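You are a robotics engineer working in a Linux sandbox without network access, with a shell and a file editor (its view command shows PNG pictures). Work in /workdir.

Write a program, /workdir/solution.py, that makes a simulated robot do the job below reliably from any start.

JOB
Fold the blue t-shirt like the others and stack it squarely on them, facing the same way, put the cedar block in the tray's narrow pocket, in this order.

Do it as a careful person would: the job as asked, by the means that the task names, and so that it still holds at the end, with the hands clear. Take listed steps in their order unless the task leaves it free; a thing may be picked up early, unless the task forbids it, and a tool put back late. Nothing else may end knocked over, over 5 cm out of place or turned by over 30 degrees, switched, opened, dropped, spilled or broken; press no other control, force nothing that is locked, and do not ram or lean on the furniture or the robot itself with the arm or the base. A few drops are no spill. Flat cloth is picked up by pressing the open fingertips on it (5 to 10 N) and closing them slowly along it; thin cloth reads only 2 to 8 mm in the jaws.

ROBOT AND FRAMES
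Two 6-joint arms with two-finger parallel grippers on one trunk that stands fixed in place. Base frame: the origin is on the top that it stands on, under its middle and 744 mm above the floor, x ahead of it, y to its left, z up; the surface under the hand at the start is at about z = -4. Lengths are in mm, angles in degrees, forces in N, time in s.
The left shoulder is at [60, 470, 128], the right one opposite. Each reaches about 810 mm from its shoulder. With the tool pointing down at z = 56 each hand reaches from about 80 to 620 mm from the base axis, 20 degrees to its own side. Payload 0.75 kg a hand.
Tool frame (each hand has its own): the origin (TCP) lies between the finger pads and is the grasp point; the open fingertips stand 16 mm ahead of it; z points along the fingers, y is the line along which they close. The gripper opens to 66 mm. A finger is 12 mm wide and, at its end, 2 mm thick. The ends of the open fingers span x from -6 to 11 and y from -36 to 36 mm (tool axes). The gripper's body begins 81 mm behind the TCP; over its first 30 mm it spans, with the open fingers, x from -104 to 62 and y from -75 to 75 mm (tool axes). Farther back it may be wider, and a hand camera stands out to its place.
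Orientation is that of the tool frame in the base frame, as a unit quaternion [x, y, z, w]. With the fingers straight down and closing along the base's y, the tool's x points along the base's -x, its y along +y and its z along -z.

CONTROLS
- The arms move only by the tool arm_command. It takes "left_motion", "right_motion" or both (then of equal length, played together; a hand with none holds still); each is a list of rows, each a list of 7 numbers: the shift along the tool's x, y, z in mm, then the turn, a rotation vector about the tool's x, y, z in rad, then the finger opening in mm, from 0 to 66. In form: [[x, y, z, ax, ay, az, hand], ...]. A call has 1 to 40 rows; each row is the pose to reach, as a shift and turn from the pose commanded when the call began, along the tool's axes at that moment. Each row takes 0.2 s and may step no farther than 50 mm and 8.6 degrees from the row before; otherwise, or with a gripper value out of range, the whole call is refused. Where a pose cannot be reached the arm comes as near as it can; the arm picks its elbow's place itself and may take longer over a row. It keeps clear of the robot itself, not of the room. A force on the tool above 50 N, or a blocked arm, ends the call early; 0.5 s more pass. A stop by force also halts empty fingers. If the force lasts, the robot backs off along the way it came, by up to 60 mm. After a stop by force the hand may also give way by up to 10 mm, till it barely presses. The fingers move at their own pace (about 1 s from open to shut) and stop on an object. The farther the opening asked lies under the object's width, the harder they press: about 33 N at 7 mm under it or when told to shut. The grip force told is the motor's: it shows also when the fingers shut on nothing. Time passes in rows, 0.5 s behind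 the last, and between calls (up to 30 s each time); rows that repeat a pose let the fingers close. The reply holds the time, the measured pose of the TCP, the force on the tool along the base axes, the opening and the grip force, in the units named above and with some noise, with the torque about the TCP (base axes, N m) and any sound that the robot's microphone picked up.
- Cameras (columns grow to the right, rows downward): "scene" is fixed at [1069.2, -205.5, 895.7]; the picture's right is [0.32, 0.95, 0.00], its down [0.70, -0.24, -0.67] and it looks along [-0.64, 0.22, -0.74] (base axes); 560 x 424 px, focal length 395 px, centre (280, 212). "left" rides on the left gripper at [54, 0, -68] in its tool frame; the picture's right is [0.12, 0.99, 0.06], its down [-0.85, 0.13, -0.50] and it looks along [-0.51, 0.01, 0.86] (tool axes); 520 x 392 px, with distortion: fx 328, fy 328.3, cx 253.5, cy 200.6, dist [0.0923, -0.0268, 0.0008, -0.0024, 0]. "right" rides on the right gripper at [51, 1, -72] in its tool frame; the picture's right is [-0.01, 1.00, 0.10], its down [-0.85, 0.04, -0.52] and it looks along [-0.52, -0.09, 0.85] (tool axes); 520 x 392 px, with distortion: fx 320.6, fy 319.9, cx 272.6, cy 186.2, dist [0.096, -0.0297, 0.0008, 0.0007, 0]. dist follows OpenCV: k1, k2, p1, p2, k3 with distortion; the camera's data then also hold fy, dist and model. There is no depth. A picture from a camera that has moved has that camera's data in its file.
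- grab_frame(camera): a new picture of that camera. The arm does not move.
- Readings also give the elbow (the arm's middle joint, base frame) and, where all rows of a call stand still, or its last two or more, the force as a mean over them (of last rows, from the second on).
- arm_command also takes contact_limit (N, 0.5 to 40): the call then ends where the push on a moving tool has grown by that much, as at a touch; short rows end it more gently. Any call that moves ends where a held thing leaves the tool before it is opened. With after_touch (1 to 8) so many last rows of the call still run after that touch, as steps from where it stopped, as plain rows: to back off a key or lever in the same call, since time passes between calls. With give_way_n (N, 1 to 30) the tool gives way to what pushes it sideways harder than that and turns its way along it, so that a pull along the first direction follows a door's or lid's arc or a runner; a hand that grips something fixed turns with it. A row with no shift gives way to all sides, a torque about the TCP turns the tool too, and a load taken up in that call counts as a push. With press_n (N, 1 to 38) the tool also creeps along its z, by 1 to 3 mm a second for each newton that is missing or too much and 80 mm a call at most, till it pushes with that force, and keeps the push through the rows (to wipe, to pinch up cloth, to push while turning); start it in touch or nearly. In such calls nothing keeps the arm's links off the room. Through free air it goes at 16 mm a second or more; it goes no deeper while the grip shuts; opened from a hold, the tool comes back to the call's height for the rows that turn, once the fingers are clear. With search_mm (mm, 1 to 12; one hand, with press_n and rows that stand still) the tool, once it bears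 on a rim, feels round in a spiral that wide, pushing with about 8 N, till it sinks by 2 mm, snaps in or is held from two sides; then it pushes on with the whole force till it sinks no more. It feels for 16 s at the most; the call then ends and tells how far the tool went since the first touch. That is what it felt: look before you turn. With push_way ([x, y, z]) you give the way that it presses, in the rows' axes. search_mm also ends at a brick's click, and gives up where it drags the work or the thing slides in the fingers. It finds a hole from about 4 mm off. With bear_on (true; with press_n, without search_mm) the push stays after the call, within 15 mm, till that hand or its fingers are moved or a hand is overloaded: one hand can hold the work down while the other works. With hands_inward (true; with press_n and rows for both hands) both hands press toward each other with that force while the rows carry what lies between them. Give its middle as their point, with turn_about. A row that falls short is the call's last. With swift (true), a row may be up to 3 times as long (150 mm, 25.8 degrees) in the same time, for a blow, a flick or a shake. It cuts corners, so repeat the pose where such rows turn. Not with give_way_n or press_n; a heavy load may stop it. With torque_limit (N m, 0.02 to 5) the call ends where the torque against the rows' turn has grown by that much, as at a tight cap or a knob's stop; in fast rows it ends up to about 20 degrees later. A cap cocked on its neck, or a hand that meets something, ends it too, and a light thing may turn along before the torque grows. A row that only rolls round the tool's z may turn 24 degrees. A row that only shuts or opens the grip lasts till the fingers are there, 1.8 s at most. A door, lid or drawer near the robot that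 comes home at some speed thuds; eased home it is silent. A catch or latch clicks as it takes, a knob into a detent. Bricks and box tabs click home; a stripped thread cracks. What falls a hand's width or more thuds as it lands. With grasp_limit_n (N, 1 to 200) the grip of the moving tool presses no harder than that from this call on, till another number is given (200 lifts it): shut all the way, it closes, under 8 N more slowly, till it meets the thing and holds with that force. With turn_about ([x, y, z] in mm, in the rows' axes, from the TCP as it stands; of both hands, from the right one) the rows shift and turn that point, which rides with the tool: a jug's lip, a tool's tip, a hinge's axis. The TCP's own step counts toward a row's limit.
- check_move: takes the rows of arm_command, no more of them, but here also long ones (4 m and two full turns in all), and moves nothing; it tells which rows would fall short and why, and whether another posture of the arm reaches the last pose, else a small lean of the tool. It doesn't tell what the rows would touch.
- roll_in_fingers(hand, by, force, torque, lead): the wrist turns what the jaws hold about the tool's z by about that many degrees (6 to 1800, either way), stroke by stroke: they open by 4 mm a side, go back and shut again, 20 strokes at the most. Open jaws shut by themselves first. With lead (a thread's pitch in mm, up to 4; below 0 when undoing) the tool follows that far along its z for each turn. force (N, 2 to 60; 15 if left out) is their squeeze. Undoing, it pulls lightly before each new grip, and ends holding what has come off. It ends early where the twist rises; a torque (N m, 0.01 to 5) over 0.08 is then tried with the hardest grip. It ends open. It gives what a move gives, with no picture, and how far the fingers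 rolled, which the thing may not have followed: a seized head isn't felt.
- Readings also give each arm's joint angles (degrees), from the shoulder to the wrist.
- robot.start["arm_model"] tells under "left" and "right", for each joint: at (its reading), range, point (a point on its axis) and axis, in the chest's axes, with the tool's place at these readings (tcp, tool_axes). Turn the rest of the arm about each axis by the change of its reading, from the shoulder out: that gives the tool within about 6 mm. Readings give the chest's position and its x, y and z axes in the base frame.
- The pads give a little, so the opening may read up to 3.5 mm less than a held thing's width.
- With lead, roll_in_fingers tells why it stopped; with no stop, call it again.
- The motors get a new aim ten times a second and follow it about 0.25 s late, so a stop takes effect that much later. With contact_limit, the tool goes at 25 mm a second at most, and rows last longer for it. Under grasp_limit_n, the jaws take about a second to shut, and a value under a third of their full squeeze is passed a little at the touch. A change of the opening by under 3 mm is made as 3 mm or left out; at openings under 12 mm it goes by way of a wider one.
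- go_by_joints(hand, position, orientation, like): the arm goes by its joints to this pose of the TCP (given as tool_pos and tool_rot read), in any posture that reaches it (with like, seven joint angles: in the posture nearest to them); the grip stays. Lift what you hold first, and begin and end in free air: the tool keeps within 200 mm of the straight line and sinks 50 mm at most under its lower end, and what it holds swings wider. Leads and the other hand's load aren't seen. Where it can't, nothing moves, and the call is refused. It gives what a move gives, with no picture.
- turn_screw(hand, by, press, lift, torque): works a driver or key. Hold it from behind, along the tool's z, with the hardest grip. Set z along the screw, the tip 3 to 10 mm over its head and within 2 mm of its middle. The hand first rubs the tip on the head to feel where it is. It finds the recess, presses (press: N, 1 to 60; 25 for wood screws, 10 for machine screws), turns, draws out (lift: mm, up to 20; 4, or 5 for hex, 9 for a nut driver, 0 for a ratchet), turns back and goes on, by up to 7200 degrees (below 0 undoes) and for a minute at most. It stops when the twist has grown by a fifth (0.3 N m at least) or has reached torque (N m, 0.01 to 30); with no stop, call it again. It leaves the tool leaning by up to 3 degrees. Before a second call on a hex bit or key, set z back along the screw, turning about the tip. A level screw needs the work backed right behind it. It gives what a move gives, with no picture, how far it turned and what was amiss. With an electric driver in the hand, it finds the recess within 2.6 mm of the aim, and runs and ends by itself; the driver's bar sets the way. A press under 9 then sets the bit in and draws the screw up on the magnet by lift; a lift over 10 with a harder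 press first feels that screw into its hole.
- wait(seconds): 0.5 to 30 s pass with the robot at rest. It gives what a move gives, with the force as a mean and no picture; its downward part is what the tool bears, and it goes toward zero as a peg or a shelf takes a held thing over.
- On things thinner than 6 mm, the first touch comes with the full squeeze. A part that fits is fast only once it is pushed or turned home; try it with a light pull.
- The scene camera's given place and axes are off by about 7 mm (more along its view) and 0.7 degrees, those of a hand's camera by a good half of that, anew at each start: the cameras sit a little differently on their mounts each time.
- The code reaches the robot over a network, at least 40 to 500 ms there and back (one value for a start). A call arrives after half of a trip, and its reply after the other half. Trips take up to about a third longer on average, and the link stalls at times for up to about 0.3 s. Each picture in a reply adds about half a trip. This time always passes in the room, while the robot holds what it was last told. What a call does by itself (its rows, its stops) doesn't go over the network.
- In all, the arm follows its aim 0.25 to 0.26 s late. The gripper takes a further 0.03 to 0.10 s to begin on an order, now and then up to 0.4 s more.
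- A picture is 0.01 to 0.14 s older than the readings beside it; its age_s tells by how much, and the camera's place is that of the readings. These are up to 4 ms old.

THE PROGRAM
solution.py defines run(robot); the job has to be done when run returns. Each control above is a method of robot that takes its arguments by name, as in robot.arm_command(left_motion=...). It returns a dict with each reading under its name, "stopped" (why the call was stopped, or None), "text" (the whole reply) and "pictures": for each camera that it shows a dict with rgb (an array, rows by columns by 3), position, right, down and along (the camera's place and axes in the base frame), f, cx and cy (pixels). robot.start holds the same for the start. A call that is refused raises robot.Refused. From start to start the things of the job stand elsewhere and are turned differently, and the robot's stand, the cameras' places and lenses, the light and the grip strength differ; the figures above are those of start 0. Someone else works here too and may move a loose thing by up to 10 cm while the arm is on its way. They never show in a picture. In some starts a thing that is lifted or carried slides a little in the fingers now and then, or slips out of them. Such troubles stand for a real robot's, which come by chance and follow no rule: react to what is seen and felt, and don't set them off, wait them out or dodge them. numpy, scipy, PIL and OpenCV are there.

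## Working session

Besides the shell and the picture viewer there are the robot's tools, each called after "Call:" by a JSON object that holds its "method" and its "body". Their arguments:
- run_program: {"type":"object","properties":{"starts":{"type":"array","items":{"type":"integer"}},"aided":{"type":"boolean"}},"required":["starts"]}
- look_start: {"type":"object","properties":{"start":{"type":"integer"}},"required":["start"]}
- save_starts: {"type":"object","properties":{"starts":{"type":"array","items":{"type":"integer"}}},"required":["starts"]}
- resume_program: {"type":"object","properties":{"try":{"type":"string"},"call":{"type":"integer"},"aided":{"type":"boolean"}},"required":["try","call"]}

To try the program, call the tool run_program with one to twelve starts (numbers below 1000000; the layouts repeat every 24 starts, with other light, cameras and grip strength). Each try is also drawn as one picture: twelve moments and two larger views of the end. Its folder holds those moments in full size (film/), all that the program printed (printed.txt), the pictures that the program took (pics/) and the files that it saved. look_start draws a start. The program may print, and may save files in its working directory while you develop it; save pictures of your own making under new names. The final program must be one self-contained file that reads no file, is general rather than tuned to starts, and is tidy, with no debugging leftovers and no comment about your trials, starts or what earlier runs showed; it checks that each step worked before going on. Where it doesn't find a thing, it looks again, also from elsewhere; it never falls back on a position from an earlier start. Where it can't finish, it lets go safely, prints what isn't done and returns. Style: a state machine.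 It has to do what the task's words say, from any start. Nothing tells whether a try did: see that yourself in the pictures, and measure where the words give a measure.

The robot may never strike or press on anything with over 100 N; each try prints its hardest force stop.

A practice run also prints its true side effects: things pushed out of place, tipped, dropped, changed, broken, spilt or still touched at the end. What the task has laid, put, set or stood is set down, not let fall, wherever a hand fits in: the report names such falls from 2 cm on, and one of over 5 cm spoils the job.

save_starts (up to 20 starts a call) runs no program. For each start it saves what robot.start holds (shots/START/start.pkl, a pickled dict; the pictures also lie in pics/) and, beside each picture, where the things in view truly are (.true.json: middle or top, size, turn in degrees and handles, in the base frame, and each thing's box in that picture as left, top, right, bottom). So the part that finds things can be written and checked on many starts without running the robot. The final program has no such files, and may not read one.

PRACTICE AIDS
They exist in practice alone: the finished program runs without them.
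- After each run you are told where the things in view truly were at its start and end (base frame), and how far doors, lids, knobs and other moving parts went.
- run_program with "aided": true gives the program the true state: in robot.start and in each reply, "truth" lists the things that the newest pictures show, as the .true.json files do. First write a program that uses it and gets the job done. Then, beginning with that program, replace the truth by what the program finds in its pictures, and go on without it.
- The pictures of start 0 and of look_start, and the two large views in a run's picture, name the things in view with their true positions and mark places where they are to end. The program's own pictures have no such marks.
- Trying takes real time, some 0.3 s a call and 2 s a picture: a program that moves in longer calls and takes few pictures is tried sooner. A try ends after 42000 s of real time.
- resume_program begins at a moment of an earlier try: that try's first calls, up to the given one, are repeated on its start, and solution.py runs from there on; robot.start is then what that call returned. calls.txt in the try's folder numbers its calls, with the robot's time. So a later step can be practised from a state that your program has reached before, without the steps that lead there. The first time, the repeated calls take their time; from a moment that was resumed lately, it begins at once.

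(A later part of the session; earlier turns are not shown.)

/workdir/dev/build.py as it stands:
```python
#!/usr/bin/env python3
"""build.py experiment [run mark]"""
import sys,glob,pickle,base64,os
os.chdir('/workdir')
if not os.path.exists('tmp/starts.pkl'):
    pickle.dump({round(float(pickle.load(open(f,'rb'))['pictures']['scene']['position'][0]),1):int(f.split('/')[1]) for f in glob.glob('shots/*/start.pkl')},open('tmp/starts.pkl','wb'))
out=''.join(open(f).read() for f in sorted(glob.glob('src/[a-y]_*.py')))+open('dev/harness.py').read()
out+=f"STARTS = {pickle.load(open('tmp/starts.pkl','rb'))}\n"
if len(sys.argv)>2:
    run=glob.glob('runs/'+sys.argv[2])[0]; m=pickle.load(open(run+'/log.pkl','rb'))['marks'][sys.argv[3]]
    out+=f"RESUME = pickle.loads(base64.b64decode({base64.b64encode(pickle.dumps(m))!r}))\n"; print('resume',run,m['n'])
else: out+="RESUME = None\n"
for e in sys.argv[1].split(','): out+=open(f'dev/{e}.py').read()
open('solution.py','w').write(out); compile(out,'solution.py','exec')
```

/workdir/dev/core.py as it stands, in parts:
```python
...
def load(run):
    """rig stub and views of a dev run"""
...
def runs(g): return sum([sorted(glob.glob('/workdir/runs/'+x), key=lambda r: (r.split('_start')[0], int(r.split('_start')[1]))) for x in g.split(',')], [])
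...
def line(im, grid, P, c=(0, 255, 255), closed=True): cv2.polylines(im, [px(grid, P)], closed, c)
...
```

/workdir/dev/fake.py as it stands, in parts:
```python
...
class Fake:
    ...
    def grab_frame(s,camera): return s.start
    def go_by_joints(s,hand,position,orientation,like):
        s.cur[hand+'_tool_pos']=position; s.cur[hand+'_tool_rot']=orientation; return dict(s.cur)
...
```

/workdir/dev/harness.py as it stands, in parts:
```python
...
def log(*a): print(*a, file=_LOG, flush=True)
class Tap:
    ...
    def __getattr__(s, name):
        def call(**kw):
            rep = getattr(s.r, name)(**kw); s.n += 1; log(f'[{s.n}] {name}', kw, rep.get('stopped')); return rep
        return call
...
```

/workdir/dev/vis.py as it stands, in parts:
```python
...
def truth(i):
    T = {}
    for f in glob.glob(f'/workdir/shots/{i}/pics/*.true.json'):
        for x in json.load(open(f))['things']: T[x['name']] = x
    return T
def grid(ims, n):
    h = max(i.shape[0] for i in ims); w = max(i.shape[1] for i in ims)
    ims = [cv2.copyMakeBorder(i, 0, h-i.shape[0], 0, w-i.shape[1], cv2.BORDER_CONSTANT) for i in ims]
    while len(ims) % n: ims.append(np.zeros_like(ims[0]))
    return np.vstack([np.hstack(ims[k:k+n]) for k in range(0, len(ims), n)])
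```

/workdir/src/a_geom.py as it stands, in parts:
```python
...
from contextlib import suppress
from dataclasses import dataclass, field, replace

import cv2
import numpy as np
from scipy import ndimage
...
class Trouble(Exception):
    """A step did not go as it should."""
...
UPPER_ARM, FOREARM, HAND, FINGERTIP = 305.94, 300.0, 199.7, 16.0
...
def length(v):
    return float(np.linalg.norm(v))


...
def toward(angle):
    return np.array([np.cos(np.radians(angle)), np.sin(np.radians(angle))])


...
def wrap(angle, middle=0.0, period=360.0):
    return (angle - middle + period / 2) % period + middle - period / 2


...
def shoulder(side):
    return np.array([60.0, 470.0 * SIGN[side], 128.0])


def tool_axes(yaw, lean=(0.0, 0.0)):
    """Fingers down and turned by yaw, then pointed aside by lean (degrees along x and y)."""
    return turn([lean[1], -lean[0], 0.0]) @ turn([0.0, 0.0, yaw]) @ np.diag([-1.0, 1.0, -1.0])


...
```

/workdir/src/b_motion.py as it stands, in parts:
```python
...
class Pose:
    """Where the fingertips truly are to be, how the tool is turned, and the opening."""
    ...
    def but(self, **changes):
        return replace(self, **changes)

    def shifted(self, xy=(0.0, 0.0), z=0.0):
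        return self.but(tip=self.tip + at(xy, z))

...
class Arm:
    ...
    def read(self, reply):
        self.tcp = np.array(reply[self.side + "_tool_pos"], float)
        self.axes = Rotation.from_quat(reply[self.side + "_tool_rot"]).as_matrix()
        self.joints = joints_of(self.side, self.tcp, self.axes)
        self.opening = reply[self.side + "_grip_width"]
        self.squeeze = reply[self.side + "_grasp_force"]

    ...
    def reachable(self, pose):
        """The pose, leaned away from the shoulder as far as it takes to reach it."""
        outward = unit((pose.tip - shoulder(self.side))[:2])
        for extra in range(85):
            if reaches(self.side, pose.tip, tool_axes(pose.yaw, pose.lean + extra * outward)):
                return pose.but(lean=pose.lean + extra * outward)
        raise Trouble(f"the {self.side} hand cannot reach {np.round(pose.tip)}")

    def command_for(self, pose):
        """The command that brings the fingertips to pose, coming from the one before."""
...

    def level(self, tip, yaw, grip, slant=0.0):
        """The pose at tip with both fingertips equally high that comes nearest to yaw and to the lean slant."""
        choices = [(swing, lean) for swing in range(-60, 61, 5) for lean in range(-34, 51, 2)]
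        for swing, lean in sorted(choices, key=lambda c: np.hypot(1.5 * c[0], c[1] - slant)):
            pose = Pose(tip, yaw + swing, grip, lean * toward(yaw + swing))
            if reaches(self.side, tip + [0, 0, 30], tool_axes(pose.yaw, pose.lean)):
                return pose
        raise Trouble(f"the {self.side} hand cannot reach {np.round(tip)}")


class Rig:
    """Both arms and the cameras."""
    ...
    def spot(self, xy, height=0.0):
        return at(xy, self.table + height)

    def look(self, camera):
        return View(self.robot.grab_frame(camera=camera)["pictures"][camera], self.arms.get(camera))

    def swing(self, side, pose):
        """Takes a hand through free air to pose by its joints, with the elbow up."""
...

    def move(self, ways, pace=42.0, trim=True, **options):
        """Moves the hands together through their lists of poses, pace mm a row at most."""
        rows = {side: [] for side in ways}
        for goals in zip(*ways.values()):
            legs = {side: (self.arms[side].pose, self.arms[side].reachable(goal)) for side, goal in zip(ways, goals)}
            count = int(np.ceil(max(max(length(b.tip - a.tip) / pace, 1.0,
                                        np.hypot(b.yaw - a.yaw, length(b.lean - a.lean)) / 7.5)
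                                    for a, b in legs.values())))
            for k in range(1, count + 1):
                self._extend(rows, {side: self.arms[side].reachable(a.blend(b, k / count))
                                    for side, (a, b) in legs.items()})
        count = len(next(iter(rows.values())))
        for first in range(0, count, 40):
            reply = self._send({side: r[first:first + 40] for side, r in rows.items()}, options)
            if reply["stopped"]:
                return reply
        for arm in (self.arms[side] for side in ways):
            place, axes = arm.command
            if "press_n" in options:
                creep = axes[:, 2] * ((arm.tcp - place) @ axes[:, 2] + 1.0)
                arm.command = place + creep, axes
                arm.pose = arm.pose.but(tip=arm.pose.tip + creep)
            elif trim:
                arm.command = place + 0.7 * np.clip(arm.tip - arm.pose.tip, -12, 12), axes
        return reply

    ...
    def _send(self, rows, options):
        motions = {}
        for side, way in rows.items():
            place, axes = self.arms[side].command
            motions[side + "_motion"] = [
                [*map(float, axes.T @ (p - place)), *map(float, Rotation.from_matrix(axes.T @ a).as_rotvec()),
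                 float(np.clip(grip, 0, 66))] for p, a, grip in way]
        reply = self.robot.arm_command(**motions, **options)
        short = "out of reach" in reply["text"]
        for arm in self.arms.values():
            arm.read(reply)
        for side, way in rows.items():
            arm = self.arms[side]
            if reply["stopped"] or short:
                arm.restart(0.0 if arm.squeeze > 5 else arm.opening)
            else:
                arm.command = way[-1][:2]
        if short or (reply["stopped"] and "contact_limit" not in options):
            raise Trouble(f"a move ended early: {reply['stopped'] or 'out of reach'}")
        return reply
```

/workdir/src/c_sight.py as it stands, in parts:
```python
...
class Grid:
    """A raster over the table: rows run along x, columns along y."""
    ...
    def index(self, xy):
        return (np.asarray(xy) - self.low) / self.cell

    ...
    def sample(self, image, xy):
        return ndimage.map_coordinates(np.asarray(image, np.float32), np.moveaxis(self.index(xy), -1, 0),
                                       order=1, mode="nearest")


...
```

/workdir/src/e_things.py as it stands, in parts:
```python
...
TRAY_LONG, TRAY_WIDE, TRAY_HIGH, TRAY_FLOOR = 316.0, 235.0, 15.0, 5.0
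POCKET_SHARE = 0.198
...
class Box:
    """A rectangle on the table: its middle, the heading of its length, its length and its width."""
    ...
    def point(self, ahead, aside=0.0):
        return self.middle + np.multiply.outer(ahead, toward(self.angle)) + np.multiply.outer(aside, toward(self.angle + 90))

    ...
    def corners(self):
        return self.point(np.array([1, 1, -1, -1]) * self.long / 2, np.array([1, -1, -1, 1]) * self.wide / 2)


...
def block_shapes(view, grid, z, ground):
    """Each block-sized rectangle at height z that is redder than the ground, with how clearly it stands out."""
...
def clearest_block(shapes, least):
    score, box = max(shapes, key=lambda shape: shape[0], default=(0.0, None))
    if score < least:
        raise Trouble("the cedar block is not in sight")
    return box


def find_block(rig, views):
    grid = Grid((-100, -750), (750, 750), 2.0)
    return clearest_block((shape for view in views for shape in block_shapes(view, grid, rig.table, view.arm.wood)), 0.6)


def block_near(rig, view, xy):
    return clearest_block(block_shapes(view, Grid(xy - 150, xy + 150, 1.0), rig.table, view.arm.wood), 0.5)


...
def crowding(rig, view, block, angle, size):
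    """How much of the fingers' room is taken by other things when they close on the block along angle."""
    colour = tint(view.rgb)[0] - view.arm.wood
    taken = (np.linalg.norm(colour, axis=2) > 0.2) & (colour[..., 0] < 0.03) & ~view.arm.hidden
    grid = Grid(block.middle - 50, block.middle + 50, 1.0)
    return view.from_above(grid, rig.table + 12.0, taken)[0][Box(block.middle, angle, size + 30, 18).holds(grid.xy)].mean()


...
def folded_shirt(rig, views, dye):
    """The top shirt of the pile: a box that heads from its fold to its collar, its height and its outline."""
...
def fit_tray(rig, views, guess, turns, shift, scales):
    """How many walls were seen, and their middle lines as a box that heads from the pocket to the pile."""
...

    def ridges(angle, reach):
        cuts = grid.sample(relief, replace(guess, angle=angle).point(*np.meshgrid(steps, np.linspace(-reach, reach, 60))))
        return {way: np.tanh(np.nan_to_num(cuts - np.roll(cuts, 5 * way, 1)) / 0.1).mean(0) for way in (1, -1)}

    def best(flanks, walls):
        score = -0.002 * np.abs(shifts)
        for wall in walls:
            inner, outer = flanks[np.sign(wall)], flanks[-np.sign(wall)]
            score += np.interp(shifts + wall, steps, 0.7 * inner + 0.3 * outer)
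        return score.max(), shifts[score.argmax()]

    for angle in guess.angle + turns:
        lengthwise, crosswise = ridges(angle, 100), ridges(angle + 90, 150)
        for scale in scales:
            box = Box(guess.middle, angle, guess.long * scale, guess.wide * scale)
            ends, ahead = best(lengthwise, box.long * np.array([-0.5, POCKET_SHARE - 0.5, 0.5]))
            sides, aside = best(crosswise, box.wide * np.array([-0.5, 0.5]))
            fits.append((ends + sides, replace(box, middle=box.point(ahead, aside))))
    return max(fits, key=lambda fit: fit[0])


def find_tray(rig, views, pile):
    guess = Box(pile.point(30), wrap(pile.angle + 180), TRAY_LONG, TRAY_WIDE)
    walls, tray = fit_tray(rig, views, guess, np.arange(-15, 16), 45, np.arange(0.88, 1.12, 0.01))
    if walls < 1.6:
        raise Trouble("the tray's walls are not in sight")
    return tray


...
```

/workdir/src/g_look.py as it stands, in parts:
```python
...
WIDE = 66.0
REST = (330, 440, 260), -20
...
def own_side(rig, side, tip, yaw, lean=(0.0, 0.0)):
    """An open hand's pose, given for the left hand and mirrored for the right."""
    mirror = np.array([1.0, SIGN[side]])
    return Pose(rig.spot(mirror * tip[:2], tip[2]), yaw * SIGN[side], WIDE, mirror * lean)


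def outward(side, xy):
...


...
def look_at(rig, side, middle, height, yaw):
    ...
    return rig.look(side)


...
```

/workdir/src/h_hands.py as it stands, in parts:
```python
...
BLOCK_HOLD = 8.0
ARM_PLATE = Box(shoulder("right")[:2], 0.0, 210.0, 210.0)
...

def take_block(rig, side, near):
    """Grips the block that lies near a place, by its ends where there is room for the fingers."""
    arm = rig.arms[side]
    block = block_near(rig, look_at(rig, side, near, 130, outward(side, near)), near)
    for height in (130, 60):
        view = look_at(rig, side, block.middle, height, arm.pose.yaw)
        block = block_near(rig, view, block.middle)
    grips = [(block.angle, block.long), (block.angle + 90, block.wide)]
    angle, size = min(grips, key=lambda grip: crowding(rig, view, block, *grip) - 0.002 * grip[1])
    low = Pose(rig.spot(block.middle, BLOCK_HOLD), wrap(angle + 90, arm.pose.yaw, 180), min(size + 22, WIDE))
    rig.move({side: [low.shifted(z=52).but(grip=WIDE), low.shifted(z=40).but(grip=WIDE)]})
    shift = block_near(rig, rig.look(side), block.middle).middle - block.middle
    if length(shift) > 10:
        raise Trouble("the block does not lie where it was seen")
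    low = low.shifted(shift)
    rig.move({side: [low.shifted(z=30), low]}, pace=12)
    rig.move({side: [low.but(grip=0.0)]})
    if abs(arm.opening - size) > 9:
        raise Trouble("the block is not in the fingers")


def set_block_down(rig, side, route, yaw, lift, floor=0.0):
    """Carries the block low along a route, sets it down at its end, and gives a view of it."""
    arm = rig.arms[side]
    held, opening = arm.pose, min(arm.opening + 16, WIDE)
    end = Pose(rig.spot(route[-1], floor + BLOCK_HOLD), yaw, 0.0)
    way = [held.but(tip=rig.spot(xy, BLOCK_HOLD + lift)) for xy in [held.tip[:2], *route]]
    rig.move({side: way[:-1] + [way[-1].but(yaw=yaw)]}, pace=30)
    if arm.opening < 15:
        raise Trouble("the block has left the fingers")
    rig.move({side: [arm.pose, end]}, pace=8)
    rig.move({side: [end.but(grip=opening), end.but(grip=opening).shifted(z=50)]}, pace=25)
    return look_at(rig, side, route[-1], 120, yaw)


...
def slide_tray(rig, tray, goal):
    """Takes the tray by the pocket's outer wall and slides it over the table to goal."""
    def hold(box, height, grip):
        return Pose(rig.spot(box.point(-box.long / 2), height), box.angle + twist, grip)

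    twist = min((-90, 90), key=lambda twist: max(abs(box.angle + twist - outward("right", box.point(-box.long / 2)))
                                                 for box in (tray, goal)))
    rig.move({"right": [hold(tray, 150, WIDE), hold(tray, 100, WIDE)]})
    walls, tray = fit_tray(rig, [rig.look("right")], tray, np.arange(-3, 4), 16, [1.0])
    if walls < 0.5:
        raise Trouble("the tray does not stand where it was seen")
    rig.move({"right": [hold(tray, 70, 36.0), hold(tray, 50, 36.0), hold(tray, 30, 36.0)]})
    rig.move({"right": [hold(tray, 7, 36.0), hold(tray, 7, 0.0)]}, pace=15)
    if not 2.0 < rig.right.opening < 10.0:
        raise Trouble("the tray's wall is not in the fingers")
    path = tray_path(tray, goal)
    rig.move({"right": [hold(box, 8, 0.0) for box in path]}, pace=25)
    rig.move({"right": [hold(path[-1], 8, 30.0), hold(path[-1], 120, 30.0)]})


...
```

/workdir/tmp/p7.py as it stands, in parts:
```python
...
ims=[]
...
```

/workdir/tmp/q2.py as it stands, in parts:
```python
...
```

View /workdir/tmp/v.png

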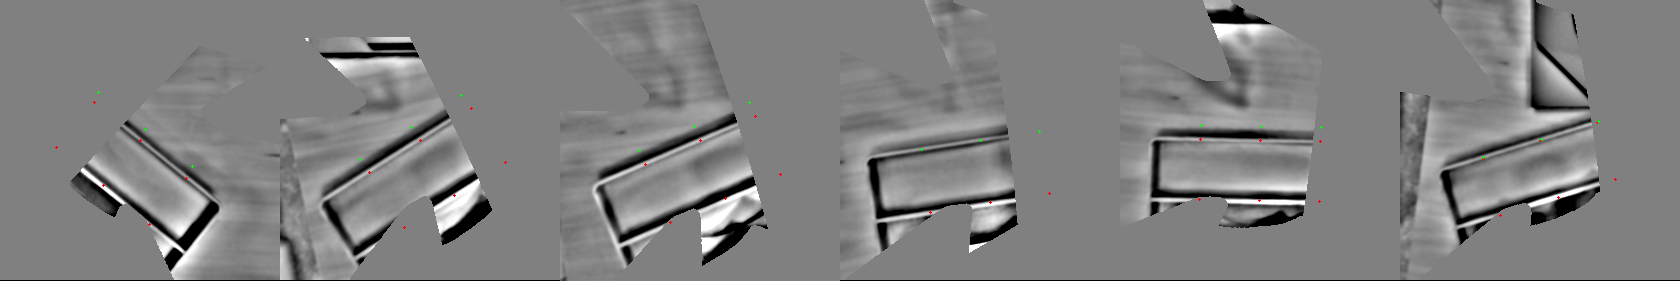

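```bash
cd /workdir && sed -i 's/0.7 \* inner + 0.3 \* outer/(inner + np.minimum(inner, outer).clip(0.0)) \/ 2/' src/e_things.py && python3 tmp/q2.py && cat > tmp/q3.py <<'E'
import sys,time; sys.path.insert(0,'dev')
from core import *
for run in runs('018*'):
    rig,V,L=load(run); M=list(L['marks'].values()); out=[]; T={}
    for v in V: T.update(v.truth)
    for a,b in list(zip(M,M[1:]))[:9]:
        if a['name'] not in('fetch_tray','return_tray'): continue
        W=[v for v in V if a['n']<v.n<=b['n'] and v.position[2]>300]
        P=folded_shirt(rig,W,'green')[0]; sc,B=fit_tray(rig,W,Box(P.point(30),P.angle+180,TRAY_LONG,TRAY_WIDE),np.arange(-15,15.1,1),45,np.arange(.88,1.12,.01))
        t=[v.truth['bamboo wardrobe tray'] for v in W if 'bamboo wardrobe tray' in v.truth][0]
        out.append(f"{sc:.1f} {np.round(B.middle-t['centre'][:2])} {B.long-t['size'][1]:.0f}")
    print(run[-2:],' | '.join(out))
E
python3 tmp/q3.py; python3 tmp/p7.py '017*' scan,tray | sed 's/pile.*tray//' | paste - - - -
```

```text
5 0.885142257416248 [-12.   -0.2]
23 0.7464718316578864 [-16.  -0.]
24 1.0162710426032606 [1.1 6. ]
2 0.8739673413235098 [-0. -1.]
7 1.0234844622516632 [-14.   1.]
18 1.0478802315264937 [-1.  1.]
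t2 3.0 [3. 9.] -2 | 2.8 [-1.  9.] -2 | 2.8 [-1.  8.] -2 | 2.8 [3. 9.] 1
t4 2.7 [-1.  3.] -1 | 2.9 [-3.  5.] -1 | 2.9 [-3.  5.] -1 | 2.7 [1. 3.] 2
t5 2.9 [ 0. -4.] -2 | 2.8 [ 0. -0.] -2 | 2.7 [2. 0.] 1 | 2.7 [1. 0.] 1 | 2.8 [-0. -1.] -2
t6 
t7 3.0 [11.  6.] -1 | 3.0 [7. 7.] -1 | 3.0 [7. 7.] -1 | 3.0 [10.  6.] -1
t8 
10 
11 4.0 [-0. -0.] -1 | 3.8 [-1.  2.] -4 | 3.8 [-0.  2.] -4 | 3.9 [ 1. -0.] -1
16 3.9 [-6. -0.] -2 | 3.5 [-6.  1.] -6 | 3.6 [-7.  1.] -6 | 3.9 [-6.  1.] -2
18 2.7 [16.  3.] 3 | 2.1 [17. -5.] 22 | 2.3 [12.  5.] 3 | 2.3 [12.  5.] 3
23 3.3 [14.  5.] -2 | 3.3 [12.  5.] -2 | 3.3 [12.  5.] -2 | 3.1 [14.  5.] -2
24 2.5 [10.  1.] 13 | 2.8 [6. 8.] 10 | 2.8 [6. 9.] 13 | 2.7 [5. 8.] 10
start24 scan  1.89 [-7.8 -1.1] 0.5 0 1.4	start24 tray  2.3 [3.4 4.5] 0.5 0 1.2	start29 scan  2.81 [ 1.2 -4.2] -1.1 1 1.5	start29 tray  3.09 [ 0.8 -3.2] -1.2 -2 1.2
start30 scan  2.22 [7.1 5.9] 0.8 -1 1.4	start30 tray  3.06 [5.7 5.4] 0.7 -1 1.1	start32 scan  3.13 [8.6 3.9] 0.0 -5 1.4	start32 tray  4.29 [8.4 3.9] 0.2 -5 1.1
start33 scan  3.13 [4.7 2.7] -0.7 -2 1.4	start33 tray  2.84 [7.8 4.5] -0.4 4 1.1	start34 scan  3.56 [-0.  0.] -0.3 -4 1.5	start34 tray  3.83 [-0.4 -1.2] 0.2 -4 1.1
start35 scan  3.73 [-0.8 -2. ] -0.5 -1 1.5	start35 tray  3.79 [-0.2 -0.5] -0.7 -1 1.1	start36 scan  2.32 [1.5 0.8] 0.4 0 1.4	start36 tray  1.97 [4.1 1.2] 0.7 4 1.1
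start39 scan  3.07 [9.3 6.2] 1.2 1 1.4	start39 tray  3.43 [8.4 6.5] 1.2 -2 1.1	start40 scan  2.68 [-6.1 -0.8] -0.1 -2 1.4	start40 tray  3.16 [-6.  1.] -0.4 -2 1.1
start42 scan  3.03 [13.8  2.9] 0.6 -3 1.5	start42 tray  3.21 [14.3  2.7] 0.1 0 1.1	start47 scan  3.72 [10.9  2.4] -0.1 -6 1.4	start47 tray  3.38 [11.   3.3] 0.5 -6 1.1
```

```bash
cd /workdir && python3 - <<'E'
s=open('src/e_things.py').read()
a=s.index('    def ridges(angle'); b=s.index('def find_tray')
s=s[:a]+'''    def ridges(angle, reach):
        """Along a line: how much darker it is just before (1), just after (-1), and on both sides (0)."""
        cuts = grid.sample(relief, replace(guess, angle=angle).point(*np.meshgrid(steps, np.linspace(-reach, reach, 60))))
        flanks = {way: np.tanh(np.nan_to_num(cuts - np.roll(cuts, 5 * way, 1)) / 0.1).mean(0) for way in (1, -1)}
        return {**flanks, 0: np.minimum(*flanks.values()).clip(0.0)}

    def best(flanks, walls):
        score = sum(np.interp(shifts + wall, steps, (flanks[way] + flanks[0]) / 2) for way, wall in walls.items())
        score -= 0.002 * np.abs(shifts)
        return score.max(), shifts[score.argmax()]

    for angle in guess.angle + turns:
        lengthwise, crosswise = ridges(angle, 100), ridges(angle + 90, 150)
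        for scale in scales:
            box = Box(guess.middle, angle, guess.long * scale, guess.wide * scale)
            ends, ahead = best(lengthwise, {-1: -box.long / 2, 0: (POCKET_SHARE - 0.5) * box.long, 1: box.long / 2})
            sides, aside = best(crosswise, {-1: -box.wide / 2, 1: box.wide / 2})
            fits.append((ends + sides, replace(box, middle=box.point(ahead, aside))))
    return max(fits, key=lambda fit: fit[0])


'''+s[b:]
s=s.replace('walls < 1.6','walls < 1.4')
open('src/e_things.py','w').write(s)
E
python3 tmp/q2.py; python3 tmp/q3.py | tail -3; python3 tmp/p7.py '017_start24' scan,tray | sed 's/pile.*tray//' | paste - - - -
cat > solution.py <<'E'
E
cat > dev/x7.py <<'E'
def run(robot):
    rig = Rig(robot); rig.swing('left', own_side(rig, 'left', *REST)); arm = rig.left
    def ok(pose):
        place, axes = arm.command; rows = []
        for p in (pose.shifted(z=120), pose.shifted(z=40), pose):
            a = tool_axes(p.yaw, p.lean); t = p.tip-16*a[:, 2]
            rows.append([*map(float, axes.T@(t-place)), *map(float, Rotation.from_matrix(axes.T@a).as_rotvec()), 60.0])
        return robot.check_move(left_motion=rows)
    r = ok(Pose(rig.spot((200, 470), 0), 0, 60)); print({k: v for k, v in r.items() if k != 'pictures'})
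    print(ok(Pose(rig.spot((300, 470), 0), 0, 60))['text'])
    for d in (120, 135, 150, 170):
        for rel in (0, -30, -60, -90, 60):
            A = -60; print(d, rel, ''.join('x' if 'short' in ok(Pose(rig.spot(shoulder('left')[:2]+d*toward(A), 0), A+rel, 60, s*toward(A+rel)))['text'] else '.' for s in (0, -5, -10, -15, -20, -30)),
              ''.join('x' if 'short' in ok(Pose(rig.spot(shoulder('left')[:2]+d*toward(A), 0), A+rel, 60, s*toward(A)))['text'] else '.' for s in (0, -4, -8, -12, -16, -20)), end=' | ')
        print()
E
python3 dev/build.py x7
```

```text
5 0.8513044307851814 [-1. -2.]
23 0.6571088359570502 [-16.  -0.]
24 1.0162710426032606 [1.1 6. ]
2 0.8739673413235098 [-0. -1.]
7 0.8863761653995516 [-15.   1.]
18 1.0478802315264937 [-1.  1.]
18 2.6 [16.  3.] 3 | 2.1 [14.  4.] 3 | 2.1 [12.  5.] 3 | 2.2 [12.  5.] 3
23 3.3 [14.  5.] -2 | 3.3 [12.  5.] -2 | 3.3 [12.  5.] -2 | 3.2 [14.  5.] -2
24 2.5 [10.  1.] 13 | 2.8 [6. 8.] 10 | 2.8 [6. 9.] 13 | 2.7 [5. 8.] 10
start24 scan  1.8 [-6.3 10.4] 0.5 -28 1.7	start24 tray  2.3 [3.4 4.5] 0.5 0 1.3		
```

Call:
{"method": "run_program", "body": {"starts": [10], "aided": true}}

```text
start 10: the program ran to its end; ended at 13 s after 243 calls; force stops 0; side effects: none; picture: runs/019_start10/film.png
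truly, at the start (base frame, mm): blue whale t-shirt middle [275.0, 383.0, 21.0], its own corners (two of the hem, then the upper outer ends) [[243.0, 374.0, -2.0], [268.0, 365.0, -9.0], [327.0, 292.0, -9.0], [256.0, 484.0, -8.0]], the middle of its top edge [320.0, 396.0, -8.0], 21% lying open; cedar block middle [118.0, 346.0, 1.0], turned 148.0 degrees; tray's narrow pocket top [310.0, -428.0, -5.0], turned 113.0 degrees; folded green t-shirt middle [453.0, -367.0, 25.0]; bamboo wardrobe tray middle [422.0, -379.0, -2.0], turned 113.0 degrees; folded yellow t-shirt middle [454.0, -364.0, 5.0]
truly, at the end (base frame, mm): blue whale t-shirt middle [275.0, 383.0, 21.0], its own corners (two of the hem, then the upper outer ends) [[243.0, 374.0, -2.0], [268.0, 365.0, -9.0], [327.0, 292.0, -9.0], [256.0, 484.0, -8.0]], the middle of its top edge [320.0, 396.0, -8.0], 21% lying open; cedar block middle [118.0, 346.0, 1.0], turned 148.0 degrees; tray's narrow pocket top [310.0, -428.0, -5.0], turned 113.0 degrees; folded green t-shirt middle [453.0, -367.0, 25.0]; bamboo wardrobe tray middle [422.0, -379.0, -2.0], turned 113.0 degrees; folded yellow t-shirt middle [454.0, -364.0, 5.0]
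{'stopped': None, 'text': "left hand would fall short: row 3 (row 3: the arm would meet the robot's body; short by 5.0 mm and 0.0 degrees; no clear posture reaches the last pose from here; it does with the tool turned by [-11.0, 11.0, 0.0] degrees about the base axes)", 'left hand would fall short': "row 3 (row 3: the arm would meet the robot's body; short by 5.0 mm and 0.0 degrees; no clear posture reaches the last pose from here; it does with the tool turned by [-11.0, 11.0, 0.0] degrees about the base axes)", 'truth': [{'name': 'blue whale t-shirt', 'centre': [275.0, 383.0, 21.0], 'corners': [[372.0, 425.0, -9.0], [183.0, 467.0, 9.0], [185.0, 368.0, 64.0], [338.0, 273.0, -8.0]], 'top_z': 91.0, 'own_corners': [[243.0, 374.0, -2.0], [268.0, 365.0, -9.0], [327.0, 292.0, -9.0], [256.0, 484.0, -8.0]], 'lies_open': 0.21, 'neck': [320.0, 396.0, -8.0]}, {'name': 'cedar block', 'centre': [118.0, 346.0, 1.0], 'size': [41.0, 31.0, 23.0], 'yaw': 148.0, 'tilt': 0, 'foot_top_z': [-10.0, 13.0]}, {'name': "tray's narrow pocket", 'top': [310.0, -428.0, -5.0], 'size': [220.0, 55.0], 'yaw': 113.0}, {'name': 'folded green t-shirt', 'centre': [453.0, -367.0, 25.0], 'corners': [[585.0, -384.0, 26.0], [529.0, -256.0, 26.0], [334.0, -317.0, 31.0], [409.0, -488.0, 31.0]], 'top_z': 35.0}, {'name': 'bamboo wardrobe tray', 'centre': [422.0, -379.0, -2.0], 'size': [235.0, 314.0, 16.0], 'yaw': 113.0, 'tilt': 0, 'foot_top_z': [-10.0, 6.0]}, {'name': 'folded yellow t-shirt', 'centre': [454.0, -364.0, 5.0], 'corners': [[585.0, -383.0, 8.0], [531.0, -255.0, 7.0], [337.0, -312.0, 11.0], [408.0, -483.0, 12.0]], 'top_z': 15.0}]}
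every row is in reach
120 0 xxxxxx xxxxxx | 120 -30 xxxxxx xxxxxx | 120 -60 xxxxxx xxxxxx | 120 -90 xxxxxx xxxxxx | 120 60 xxxxxx xxxxxx | 
135 0 x..... xx.... | 135 -30 xxxx.. xxxx.. | 135 -60 xxxxxx xxxxxx | 135 -90 xxxxxx xxxxxx | 135 60 xxxxxx xxxxxx | 
150 0 ...... ...... | 150 -30 x..... x..... | 150 -60 xxxx.. xxxxx. | 150 -90 xxxxxx xxxxxx | 150 60 xxxxxx xxxxxx | 
170 0 ...... ...... | 170 -30 ...... ...... | 170 -60 x..... x..... | 170 -90 xxxxxx x..... | 170 60 xxx... xx.... |
```

```bash
cd /workdir && python3 - <<'E'
s=open('src/b_motion.py').read()
s=s.replace('''    def move(self, ways''','''    def is_clear(self, side, poses):
        """Whether the arm can pass through poses without meeting the robot itself."""
        rows = []
        for pose in poses:
            axes = tool_axes(pose.yaw, pose.lean)
            rows.append(self.arms[side].row(pose.tip - FINGERTIP * axes[:, 2], axes, pose.grip))
        return "short" not in self.robot.check_move(**{side + "_motion": rows})["text"]

    def move(self, ways''')
s=s.replace('''        motions = {}
        for side, way in rows.items():
            place, axes = self.arms[side].command
            motions[side + "_motion"] = [
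                [*map(float, axes.T @ (p - place)), *map(float, Rotation.from_matrix(axes.T @ a).as_rotvec()),
                 float(np.clip(grip, 0, 66))] for p, a, grip in way]
''','''        motions = {side + "_motion": [self.arms[side].row(*step) for step in way] for side, way in rows.items()}
''')
s=s.replace('''    def level(self''','''    def row(self, place, axes, grip):
        """A command as the robot takes it: from the last one, in the tool's axes."""
        origin, frame = self.command
        return np.r_[frame.T @ (place - origin), Rotation.from_matrix(frame.T @ axes).as_rotvec(), np.clip(grip, 0, 66)].tolist()

    def level(self''')
s=s.replace('''        rows = []
        for pose in poses:
            axes = tool_axes(pose.yaw, pose.lean)
            rows.append(self.arms[side].row(pose.tip - FINGERTIP * axes[:, 2], axes, pose.grip))
''','''        arm = copy(self.arms[side])
        rows = [arm.row(*arm.command_for(arm.reachable(pose)), pose.grip) for pose in poses]
''')
open('src/b_motion.py','w').write(s)
s=open('src/a_geom.py').read().replace('from dataclasses','from copy import copy\nfrom dataclasses'); open('src/a_geom.py','w').write(s)
s=open('src/e_things.py').read()
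s=s.replace('''    grid = Grid((-100, -750), (750, 750), 2.0)
    return clearest_block((shape for view in views for shape in block_shapes(view, grid, rig.table, view.arm.wood)), 0.6)''','''    """The block anywhere on the table; the more views show nothing better, the fainter it may be."""
    grid = Grid((-100, -750), (750, 750), 2.0)
    shapes = (shape for view in views for shape in block_shapes(view, grid, rig.table, view.arm.wood))
    return clearest_block(shapes, 0.66 - 0.026 * len(views))''').replace("view.arm.wood), 0.5)","view.arm.wood), 0.3)")
open('src/e_things.py','w').write(s)
s=open('src/h_hands.py').read()
a=s.index('def take_block'); b=s.index('def set_block_down')
s=s[:a]+'''def block_grips(rig, side, view, block):
    """Ways to grip the block, best first: by its ends, square to it, upright, and with room for the fingers."""
    grips = []
    for angle, size, other in (block.angle, block.long, block.wide), (block.angle + 90, block.wide, block.long):
        crowded = crowding(rig, view, block, angle, size)
        for askew, slant in product((0, -12, 12, -24, 24), (0, -10, -20)):
            yaw = wrap(angle + 90, outward(side, block.middle), 180) + askew
            opening = min(size + other * abs(np.radians(askew)) + 20, WIDE)
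            pose = Pose(rig.spot(block.middle, BLOCK_HOLD), yaw, opening, slant * toward(yaw))
            grips.append((300 * crowded - size + 2 * abs(askew) - slant, size, pose))
    return [grip[1:] for grip in sorted(grips, key=lambda grip: grip[0])]


def take_block(rig, side, near):
    """Grips the block that lies near a place."""
    for _ in range(2):
        view = look_at(rig, side, near, 130, outward(side, near))
        block = block_near(rig, view, near)
        near = block.middle
    for size, low in block_grips(rig, side, view, block):
        if rig.is_clear(side, [low.shifted(z=z) for z in (120, 45, -5)]):
            break
    else:
        raise Trouble("the hand cannot get at the block")
    rig.move({side: [low.shifted(z=z).but(grip=WIDE) for z in (120, 45)]})
    shift = block_near(rig, rig.look(side), near).middle - near
    if length(shift) > 10:
        raise Trouble("the block does not lie where it was seen")
    low = low.shifted(shift)
    rig.move({side: [low.shifted(z=30), low]}, pace=12)
    rig.move({side: [low.but(grip=0.0)]})
    if abs(rig.arms[side].opening - size) > 12:
        raise Trouble("the block is not in the fingers")


'''+s[b:]
s=s.replace("way[-1].but(yaw=yaw)]}","end.but(tip=way[-1].tip)]}")
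s=s.replace("np.arange(-3, 4), 16, [1.0])\n    if walls < 0.5","np.arange(-2, 3), 6, [1.0])\n    if walls < 0.35")
s=s.replace('''    if not 2.0 < rig.right.opening < 10.0:''','''    wall = rig.right.opening
    if not 2.0 < wall < 10.0:''')
s=s.replace('''    rig.move({"right": [hold(path[-1], 8, 30.0), hold(path[-1], 120, 30.0)]})''','''    # A tray that lags behind the turn pries the jaws apart; a stroke along its length brings it in line.
    end = path[-1]
    away = replace(end, middle=end.point(-70))
    if away.corners()[:, 0].min() < ARM_PLATE.corners()[:, 0].max() + 20:
        away = replace(end, middle=end.point(60))
    for _ in range(3):
        if rig.right.opening > wall + 0.6:
            rig.move({"right": [hold(away, 8, 0.0), hold(end, 8, 0.0)]}, pace=20)
    rig.move({"right": [hold(end, 8, 30.0), hold(end, 120, 30.0)]})''')
open('src/h_hands.py','w').write(s)
s=open('src/a_geom.py').read().replace('\nimport cv2','from itertools import product\n\nimport cv2'); open('src/a_geom.py','w').write(s)
s=open('dev/fake.py').read().replace("    def go_by","    def check_move(s,**k): return dict(text='ok')\n    def go_by"); open('dev/fake.py','w').write(s)
s=open('dev/harness.py').read().replace("log(f'[{s.n}] {name}', kw, rep.get('stopped'))","log(f'[{s.n}] {name}', rep.get('stopped'), rep['text'][:90] if name == 'check_move' else '')"); open('dev/harness.py','w').write(s)
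E
head -12 src/a_geom.py; head -5 runs/019_start10/calls.txt; python3 dev/build.py probe && python3 dev/fake.py 0 4 5 10
```

```text
from collections import Counter
from contextlib import suppress
from copy import copy
from dataclasses import dataclass, field, replace
from itertools import product

import cv2
import numpy as np
from scipy import ndimage
from scipy.optimize import least_squares, minimize
from scipy.spatial.transform import Rotation

1 1.3 s go_by_joints
2 1.4 s check_move
3 1.4 s check_move
4 1.5 s check_move
5 1.5 s check_move
0
  bow 20 0  bow 20 0Done.
4
  bow 20 80  bow 20 100Done.
5
  bow 20 0  bow 20 0Done.
10
  bow 20 0  bow 20 0Done.
```

```bash
cd /workdir && ls && wc -l src/*.py && cat src/j_job.py
```

```text
dev
pics
runs
shots
solution.py
src
start0
tmp
   97 src/a_geom.py
  194 src/b_motion.py
  203 src/c_sight.py
  120 src/d_shapes.py
  183 src/e_things.py
   55 src/g_look.py
  146 src/h_hands.py
  241 src/j_job.py
 1239 total
# ---------------------------------------------------------------- the job

WORK_MIDDLE = np.array([335.0, 125.0])
BLOCK_PARK = np.array([135.0, -85.0])
DRAW_END = np.array([340.0, -40.0])
SPREAD_END, SLEEVE_SPAN = np.array([470.0, 150.0]), 440.0
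HEM_END, HEM_ANGLE = np.array([140.0, 140.0]), -10.0
FOLD_END, FOLD_ANGLE, FOLD_LINE = np.array([230.0, 210.0]), -45.0, 215.0
TRAY_STAND, TRAY_ANGLE = np.array([330.0, -240.0]), 90.0

SHIRT_GOAL = "the blue shirt is not folded squarely on the pile"
BLOCK_GOAL = "the cedar block is not in the tray's narrow pocket"
TRAY_GOAL = "the tray is not back in its place"


class Job:
    """Each state does one step, checks it, and names the next state."""

    TRIES = {"gauge": 2, "survey": 3, "park_block": 6, "inspect": 20, "draw_out": 4, "spread": 3, "lay_flat": 5,
             "halve": 3, "fetch_tray": 6, "stack": 3, "check_stack": 2, "return_tray": 6, "place_block": 6}

    def __init__(self, robot):
        self.rig = Rig(robot)
        self.undone = {SHIRT_GOAL, BLOCK_GOAL}
        self.shirt = self.block = self.tray = self.home = self.pile = self.pile_height = None
        self.stacked = False

    def run(self):
        state, tries = "gauge", Counter()
        while state != "done":
            tries[state] += 1
            if tries[state] > self.TRIES[state]:
                state = self.instead_of(state)
                continue
            try:
                state = getattr(self, state)()
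            except (Trouble, self.rig.robot.Refused) as trouble:
                print(f"{state}: {trouble}")
                let_go(self.rig)
        print("Not done: " + "; ".join(sorted(self.undone)) if self.undone else "Done.")

    def instead_of(self, state):
        """Where to go on when a state has used up its tries."""
        if state == "return_tray":
            return "place_block" if self.stacked else "done"
        return "return_tray" if TRAY_GOAL in self.undone and state != "place_block" else "done"

    def gauge(self):
        """Learns from the table's grain where the hands truly are and how high the table is."""
        rig, views = self.rig, []
        for side in SIDES:
            rig.swing(side, own_side(rig, side, *REST))
        for side in SIDES:
            for pose in GAUGE_POSES:
                rig.move({side: [own_side(rig, side, *pose)]}, pace=46, trim=False)
                views.append(rig.look(side))
            rest(rig, side)
        if calibrate(rig, views) > 2.0:
            raise Trouble("the hands' views of the table do not agree")
        return "survey"

    def survey(self):
        self.see_tray()
        return "park_block"

    def see_tray(self):
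        """Measures the tray and the pile's top shirt, after a search if they are not where they last were."""
        rig, dye = self.rig, "blue" if self.stacked else "green"
        last, self.tray = self.tray, None
        if last is None:
            last = Box(search(rig, dye_outline, dye).middle - [30, 0], 0.0, TRAY_LONG, TRAY_WIDE)
        rest(rig, "left")
        views = look_at_tray(rig, last.middle, last.angle)
        if self.stacked:
            self.tray = find_tray(rig, views, replace(last, middle=last.point(30), angle=last.angle + 180))
        else:
            self.pile, self.pile_height, _ = folded_shirt(rig, views, dye)
            self.tray = find_tray(rig, views, self.pile)
        return views

    def seek_block(self):
        """Where to look for the block: where it was last set down, or else where a search shows it."""
        last, self.block = self.block, None
        return (last or search(self.rig, find_block)).middle

    def park_block(self):
        """Takes the block out of the shirt's way, to where the right hand can reach it."""
        rig, near = self.rig, self.seek_block()
        side, other = SIDES if near[1] > -40 else SIDES[::-1]
        rest(rig, other)
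        take_block(rig, side, near)
        route = [np.minimum(rig.arms[side].tip[:2], [230, 250]), BLOCK_PARK]
        view = set_block_down(rig, side, route, outward(side, BLOCK_PARK), 17)
        self.block = block_near(rig, view, BLOCK_PARK)
        rest(rig, side)
        return "place_block" if self.stacked else "draw_out"

    def inspect(self):
        """Sees how far the shirt has come and picks the step that it needs."""
        self.shirt = None
        views = look_from_both_sides(self.rig, WORK_MIDDLE)
        try:
            self.shirt = shirt = find_shirt(self.rig, views)
        except Trouble:
            return "draw_out"
        body = Body(shirt, FOLD_ANGLE)
        if abs(body.angle - FOLD_ANGLE) < 15 and 280 < body.width < 350 and body.waviness < 15 and 195 < body.long < 265:
            return "fetch_tray"
        body = Body(shirt, 0.0)
        if abs(body.angle) < 30 and 230 < body.width < 330 and body.waviness < 45 and shirt.area > 75000:
            chest = length(np.subtract(*body.sides(FOLD_LINE).values()))
            return "halve" if body.long > 380 and 285 < chest < 338 else "lay_flat"
        drawn_out = length(shirt.farthest(-90) - DRAW_END) < 220 and box_round(shirt.points).long > 320
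        return "spread" if drawn_out else "draw_out"

    def draw_out(self):
        """Pulls the heap by the sleeve that sticks out to between both hands."""
        rig = self.rig
        last, self.shirt = self.shirt, None
        middle = (last or search(rig, find_shirt)).middle
        rest(rig, "right")
        heap = find_shirt(rig, [look_at(rig, "left", middle, 260, yaw) for yaw in (70, -10, -70)])
        inner = heap.rim[heap.rim[:, 1] < heap.middle[1]]
        sleeve = inner[np.linalg.norm(inner - heap.middle, axis=1).argmax()]
        inward = heap.inward(sleeve)
        pinch(rig, heap, {"left": (sleeve + 12 * inward, heading(-inward) - 25)}, flat=False)
        end = Pose(rig.spot(DRAW_END, 8), -90.0, 0.0)
        rig.move({"left": [rig.left.pose.shifted(z=36), end.shifted(z=28), end, end.but(grip=40.0),
                           end.but(grip=40.0).shifted(z=128)]})
        return "inspect"

    def spread(self):
        """Lifts the shirt by both sleeves, so that it falls open, and lays it down with the hem toward the robot."""
        shirt = self.shirt
        right = shirt.farthest(heading(DRAW_END - shirt.middle))
        left = shirt.farthest(heading(shirt.middle - right) - 25)
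        pinch(self.rig, shirt, {"right": (right + 14 * shirt.inward(right), heading(shirt.inward(right))),
                                "left": (left + 17 * shirt.inward(left), heading(shirt.inward(left)) + 35)})
        stations = [(-90, 190, 0), (-170, 385, 0), (-300, 385, -6), *[(-340, 375, -6)] * 3, (-310, 330, -6),
                    (-160, 170, -6), (-40, 60, -6), (0, 14, -6)]
        carry(self.rig, [(SPREAD_END + [ahead, 0], height, angle) for ahead, height, angle in stations], SLEEVE_SPAN)
        return "inspect"

    def lay_flat(self):
        """Hangs the shirt from the corners of its hem and lays it down at full length."""
        rig, body = self.rig, Body(self.shirt, 0.0)
        pinch(rig, self.shirt, {side: (corner + 10 * body.along - 15 * SIGN[side] * body.across, body.angle - 90 * SIGN[side])
                                for side, corner in body.corners.items()})
        stations = [(120, 170), (250, 430), *[(430, 450)] * 4, (400, 405), (100, 90), (0, 12)]
        carry(rig, stroke(HEM_END, HEM_ANGLE, stations), hand_span(rig) + 4)
        return "inspect"

    def halve(self):
        """Lifts the shirt across its middle and lays it down with the lower half underneath."""
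        rig, body = self.rig, Body(self.shirt, 0.0)
        pinch(rig, self.shirt, {side: (edge - 15 * SIGN[side] * body.across, body.angle - 90 * SIGN[side])
                                for side, edge in body.sides(FOLD_LINE).items()})
        stations = [(300, 270), (300, 265), (300, 260), (300, 260), (275, 235), (60, 45), (0, 12)]
        carry(rig, [(body.point(FOLD_LINE), 270, body.angle), *stroke(FOLD_END, FOLD_ANGLE, stations)], hand_span(rig) + 4)
        return "inspect"

    def move_tray(self, middle, angle, off, askew):
        """Slides the tray to a place, unless it is seen to stand there; tells whether it did."""
        self.see_tray()
        if length(self.tray.middle - middle) < off and abs(self.tray.angle - angle) < askew:
            return False
        self.home = self.home or self.tray
        self.undone.add(TRAY_GOAL)
        goal = replace(self.tray, middle=middle, angle=angle)
        slide_tray(self.rig, self.tray, goal)
        self.tray = goal
        return True

    def fetch_tray(self):
        """Brings the pile within reach of both hands."""
        return "fetch_tray" if self.move_tray(TRAY_STAND, TRAY_ANGLE, 20, 8) else "stack"

    def stack(self):
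        """Hangs the halved shirt along one side fold and lays it on the pile with both sides turned under."""
        rig, pile, slant = self.rig, self.pile, 18.0
        shirt = find_shirt(rig, look_from_both_sides(rig, WORK_MIDDLE))
        body = Body(shirt, FOLD_ANGLE)
        fold = body.point(15, 12 - pile.wide / 2)
        collar = shirt.edge(body.point(100, 3 - pile.wide / 2), body.along) - 26 * body.along
        if not 135 < length(collar - fold) < 210 or abs(body.angle - FOLD_ANGLE) > 20:
            return "inspect"
        angle = heading(collar - fold)
        pinch(rig, shirt, {"left": (fold, angle), "right": (collar, angle + 180)}, 40.0, slant, 8.0)
        half = hand_span(rig) / 2 + 1
        start, end = (fold + collar) / 2, pile.point(17 - pile.long / 2 + half)

        def hands(middle, angle, floor, left, right, lean=0.0, grip=0.0):
            along, across = toward(angle), toward(angle + 90)
            return [Pose(rig.spot(middle - SIGN[side] * half * along + aside * across, floor + height),
                         angle + 90 - 90 * SIGN[side], grip, lean * across + SIGN[side] * slant * along)
                    for side, (aside, height) in zip(SIDES, (left, right))]

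        lift = [((30, 120), (30, 120)), ((60, 360), (60, 360))]
        lay = [((-82, 343), (-76, 348)), ((134, 123), (160, 138)), ((134, 123), (160, 138)), ((18, 103), (19, 118), 5),
               ((-57, 53), (-61, 61), 10), ((-84, 21), (-88, 21), 12), ((-84, 25), (-88, 25), 12, 24.0),
               ((-93, 93), (-94, 93), 10, 24.0)]
        poses = ([hands(start, angle, 0.0, *station) for station in lift]
                 + [hands(end, pile.angle, self.pile_height, *station) for station in lay])
        for part in (poses[:3], poses[3:]):
            rig.move(dict(zip(SIDES, zip(*part))), pace=44, trim=False)
        self.stacked = True
        return "check_stack"

    def check_stack(self):
        top, _, outline = folded_shirt(self.rig, self.see_tray(), "blue")
        edges = np.abs(self.pile.local(top.middle)) + np.abs([top.long - self.pile.long, top.wide - self.pile.wide]) / 2
        if edges.max() > 25 or abs(wrap(top.angle - self.pile.angle)) > 12 or not top.holds(outline.rim, 15).all():
            raise Trouble("the shirt does not lie squarely on the pile")
        self.undone.discard(SHIRT_GOAL)
        return "return_tray"

    def return_tray(self):
        if self.home and self.move_tray(self.home.middle + [6, 0], self.home.angle, 20, 8):
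            return "return_tray"
        self.undone.discard(TRAY_GOAL)
        return "place_block" if self.stacked else "done"

    def place_block(self):
        rig = self.rig
        if self.tray is None or self.block is None:
            self.see_tray()
        pocket, near = pocket_of(self.tray), self.seek_block()
        if near[1] > 40:
            return "park_block"
        rest(rig, "left")
        take_block(rig, "right", near)
        view = set_block_down(rig, "right", [pocket.point(110), pocket.middle], self.tray.angle, 30, TRAY_FLOOR)
        if not pocket.holds(block_in(rig, view, pocket).corners(), 3).all():
            raise Trouble("the block does not lie within the pocket")
        self.undone.discard(BLOCK_GOAL)
        rest(rig, "right")
        return "done"


def run(robot):
    Job(robot).run()
```

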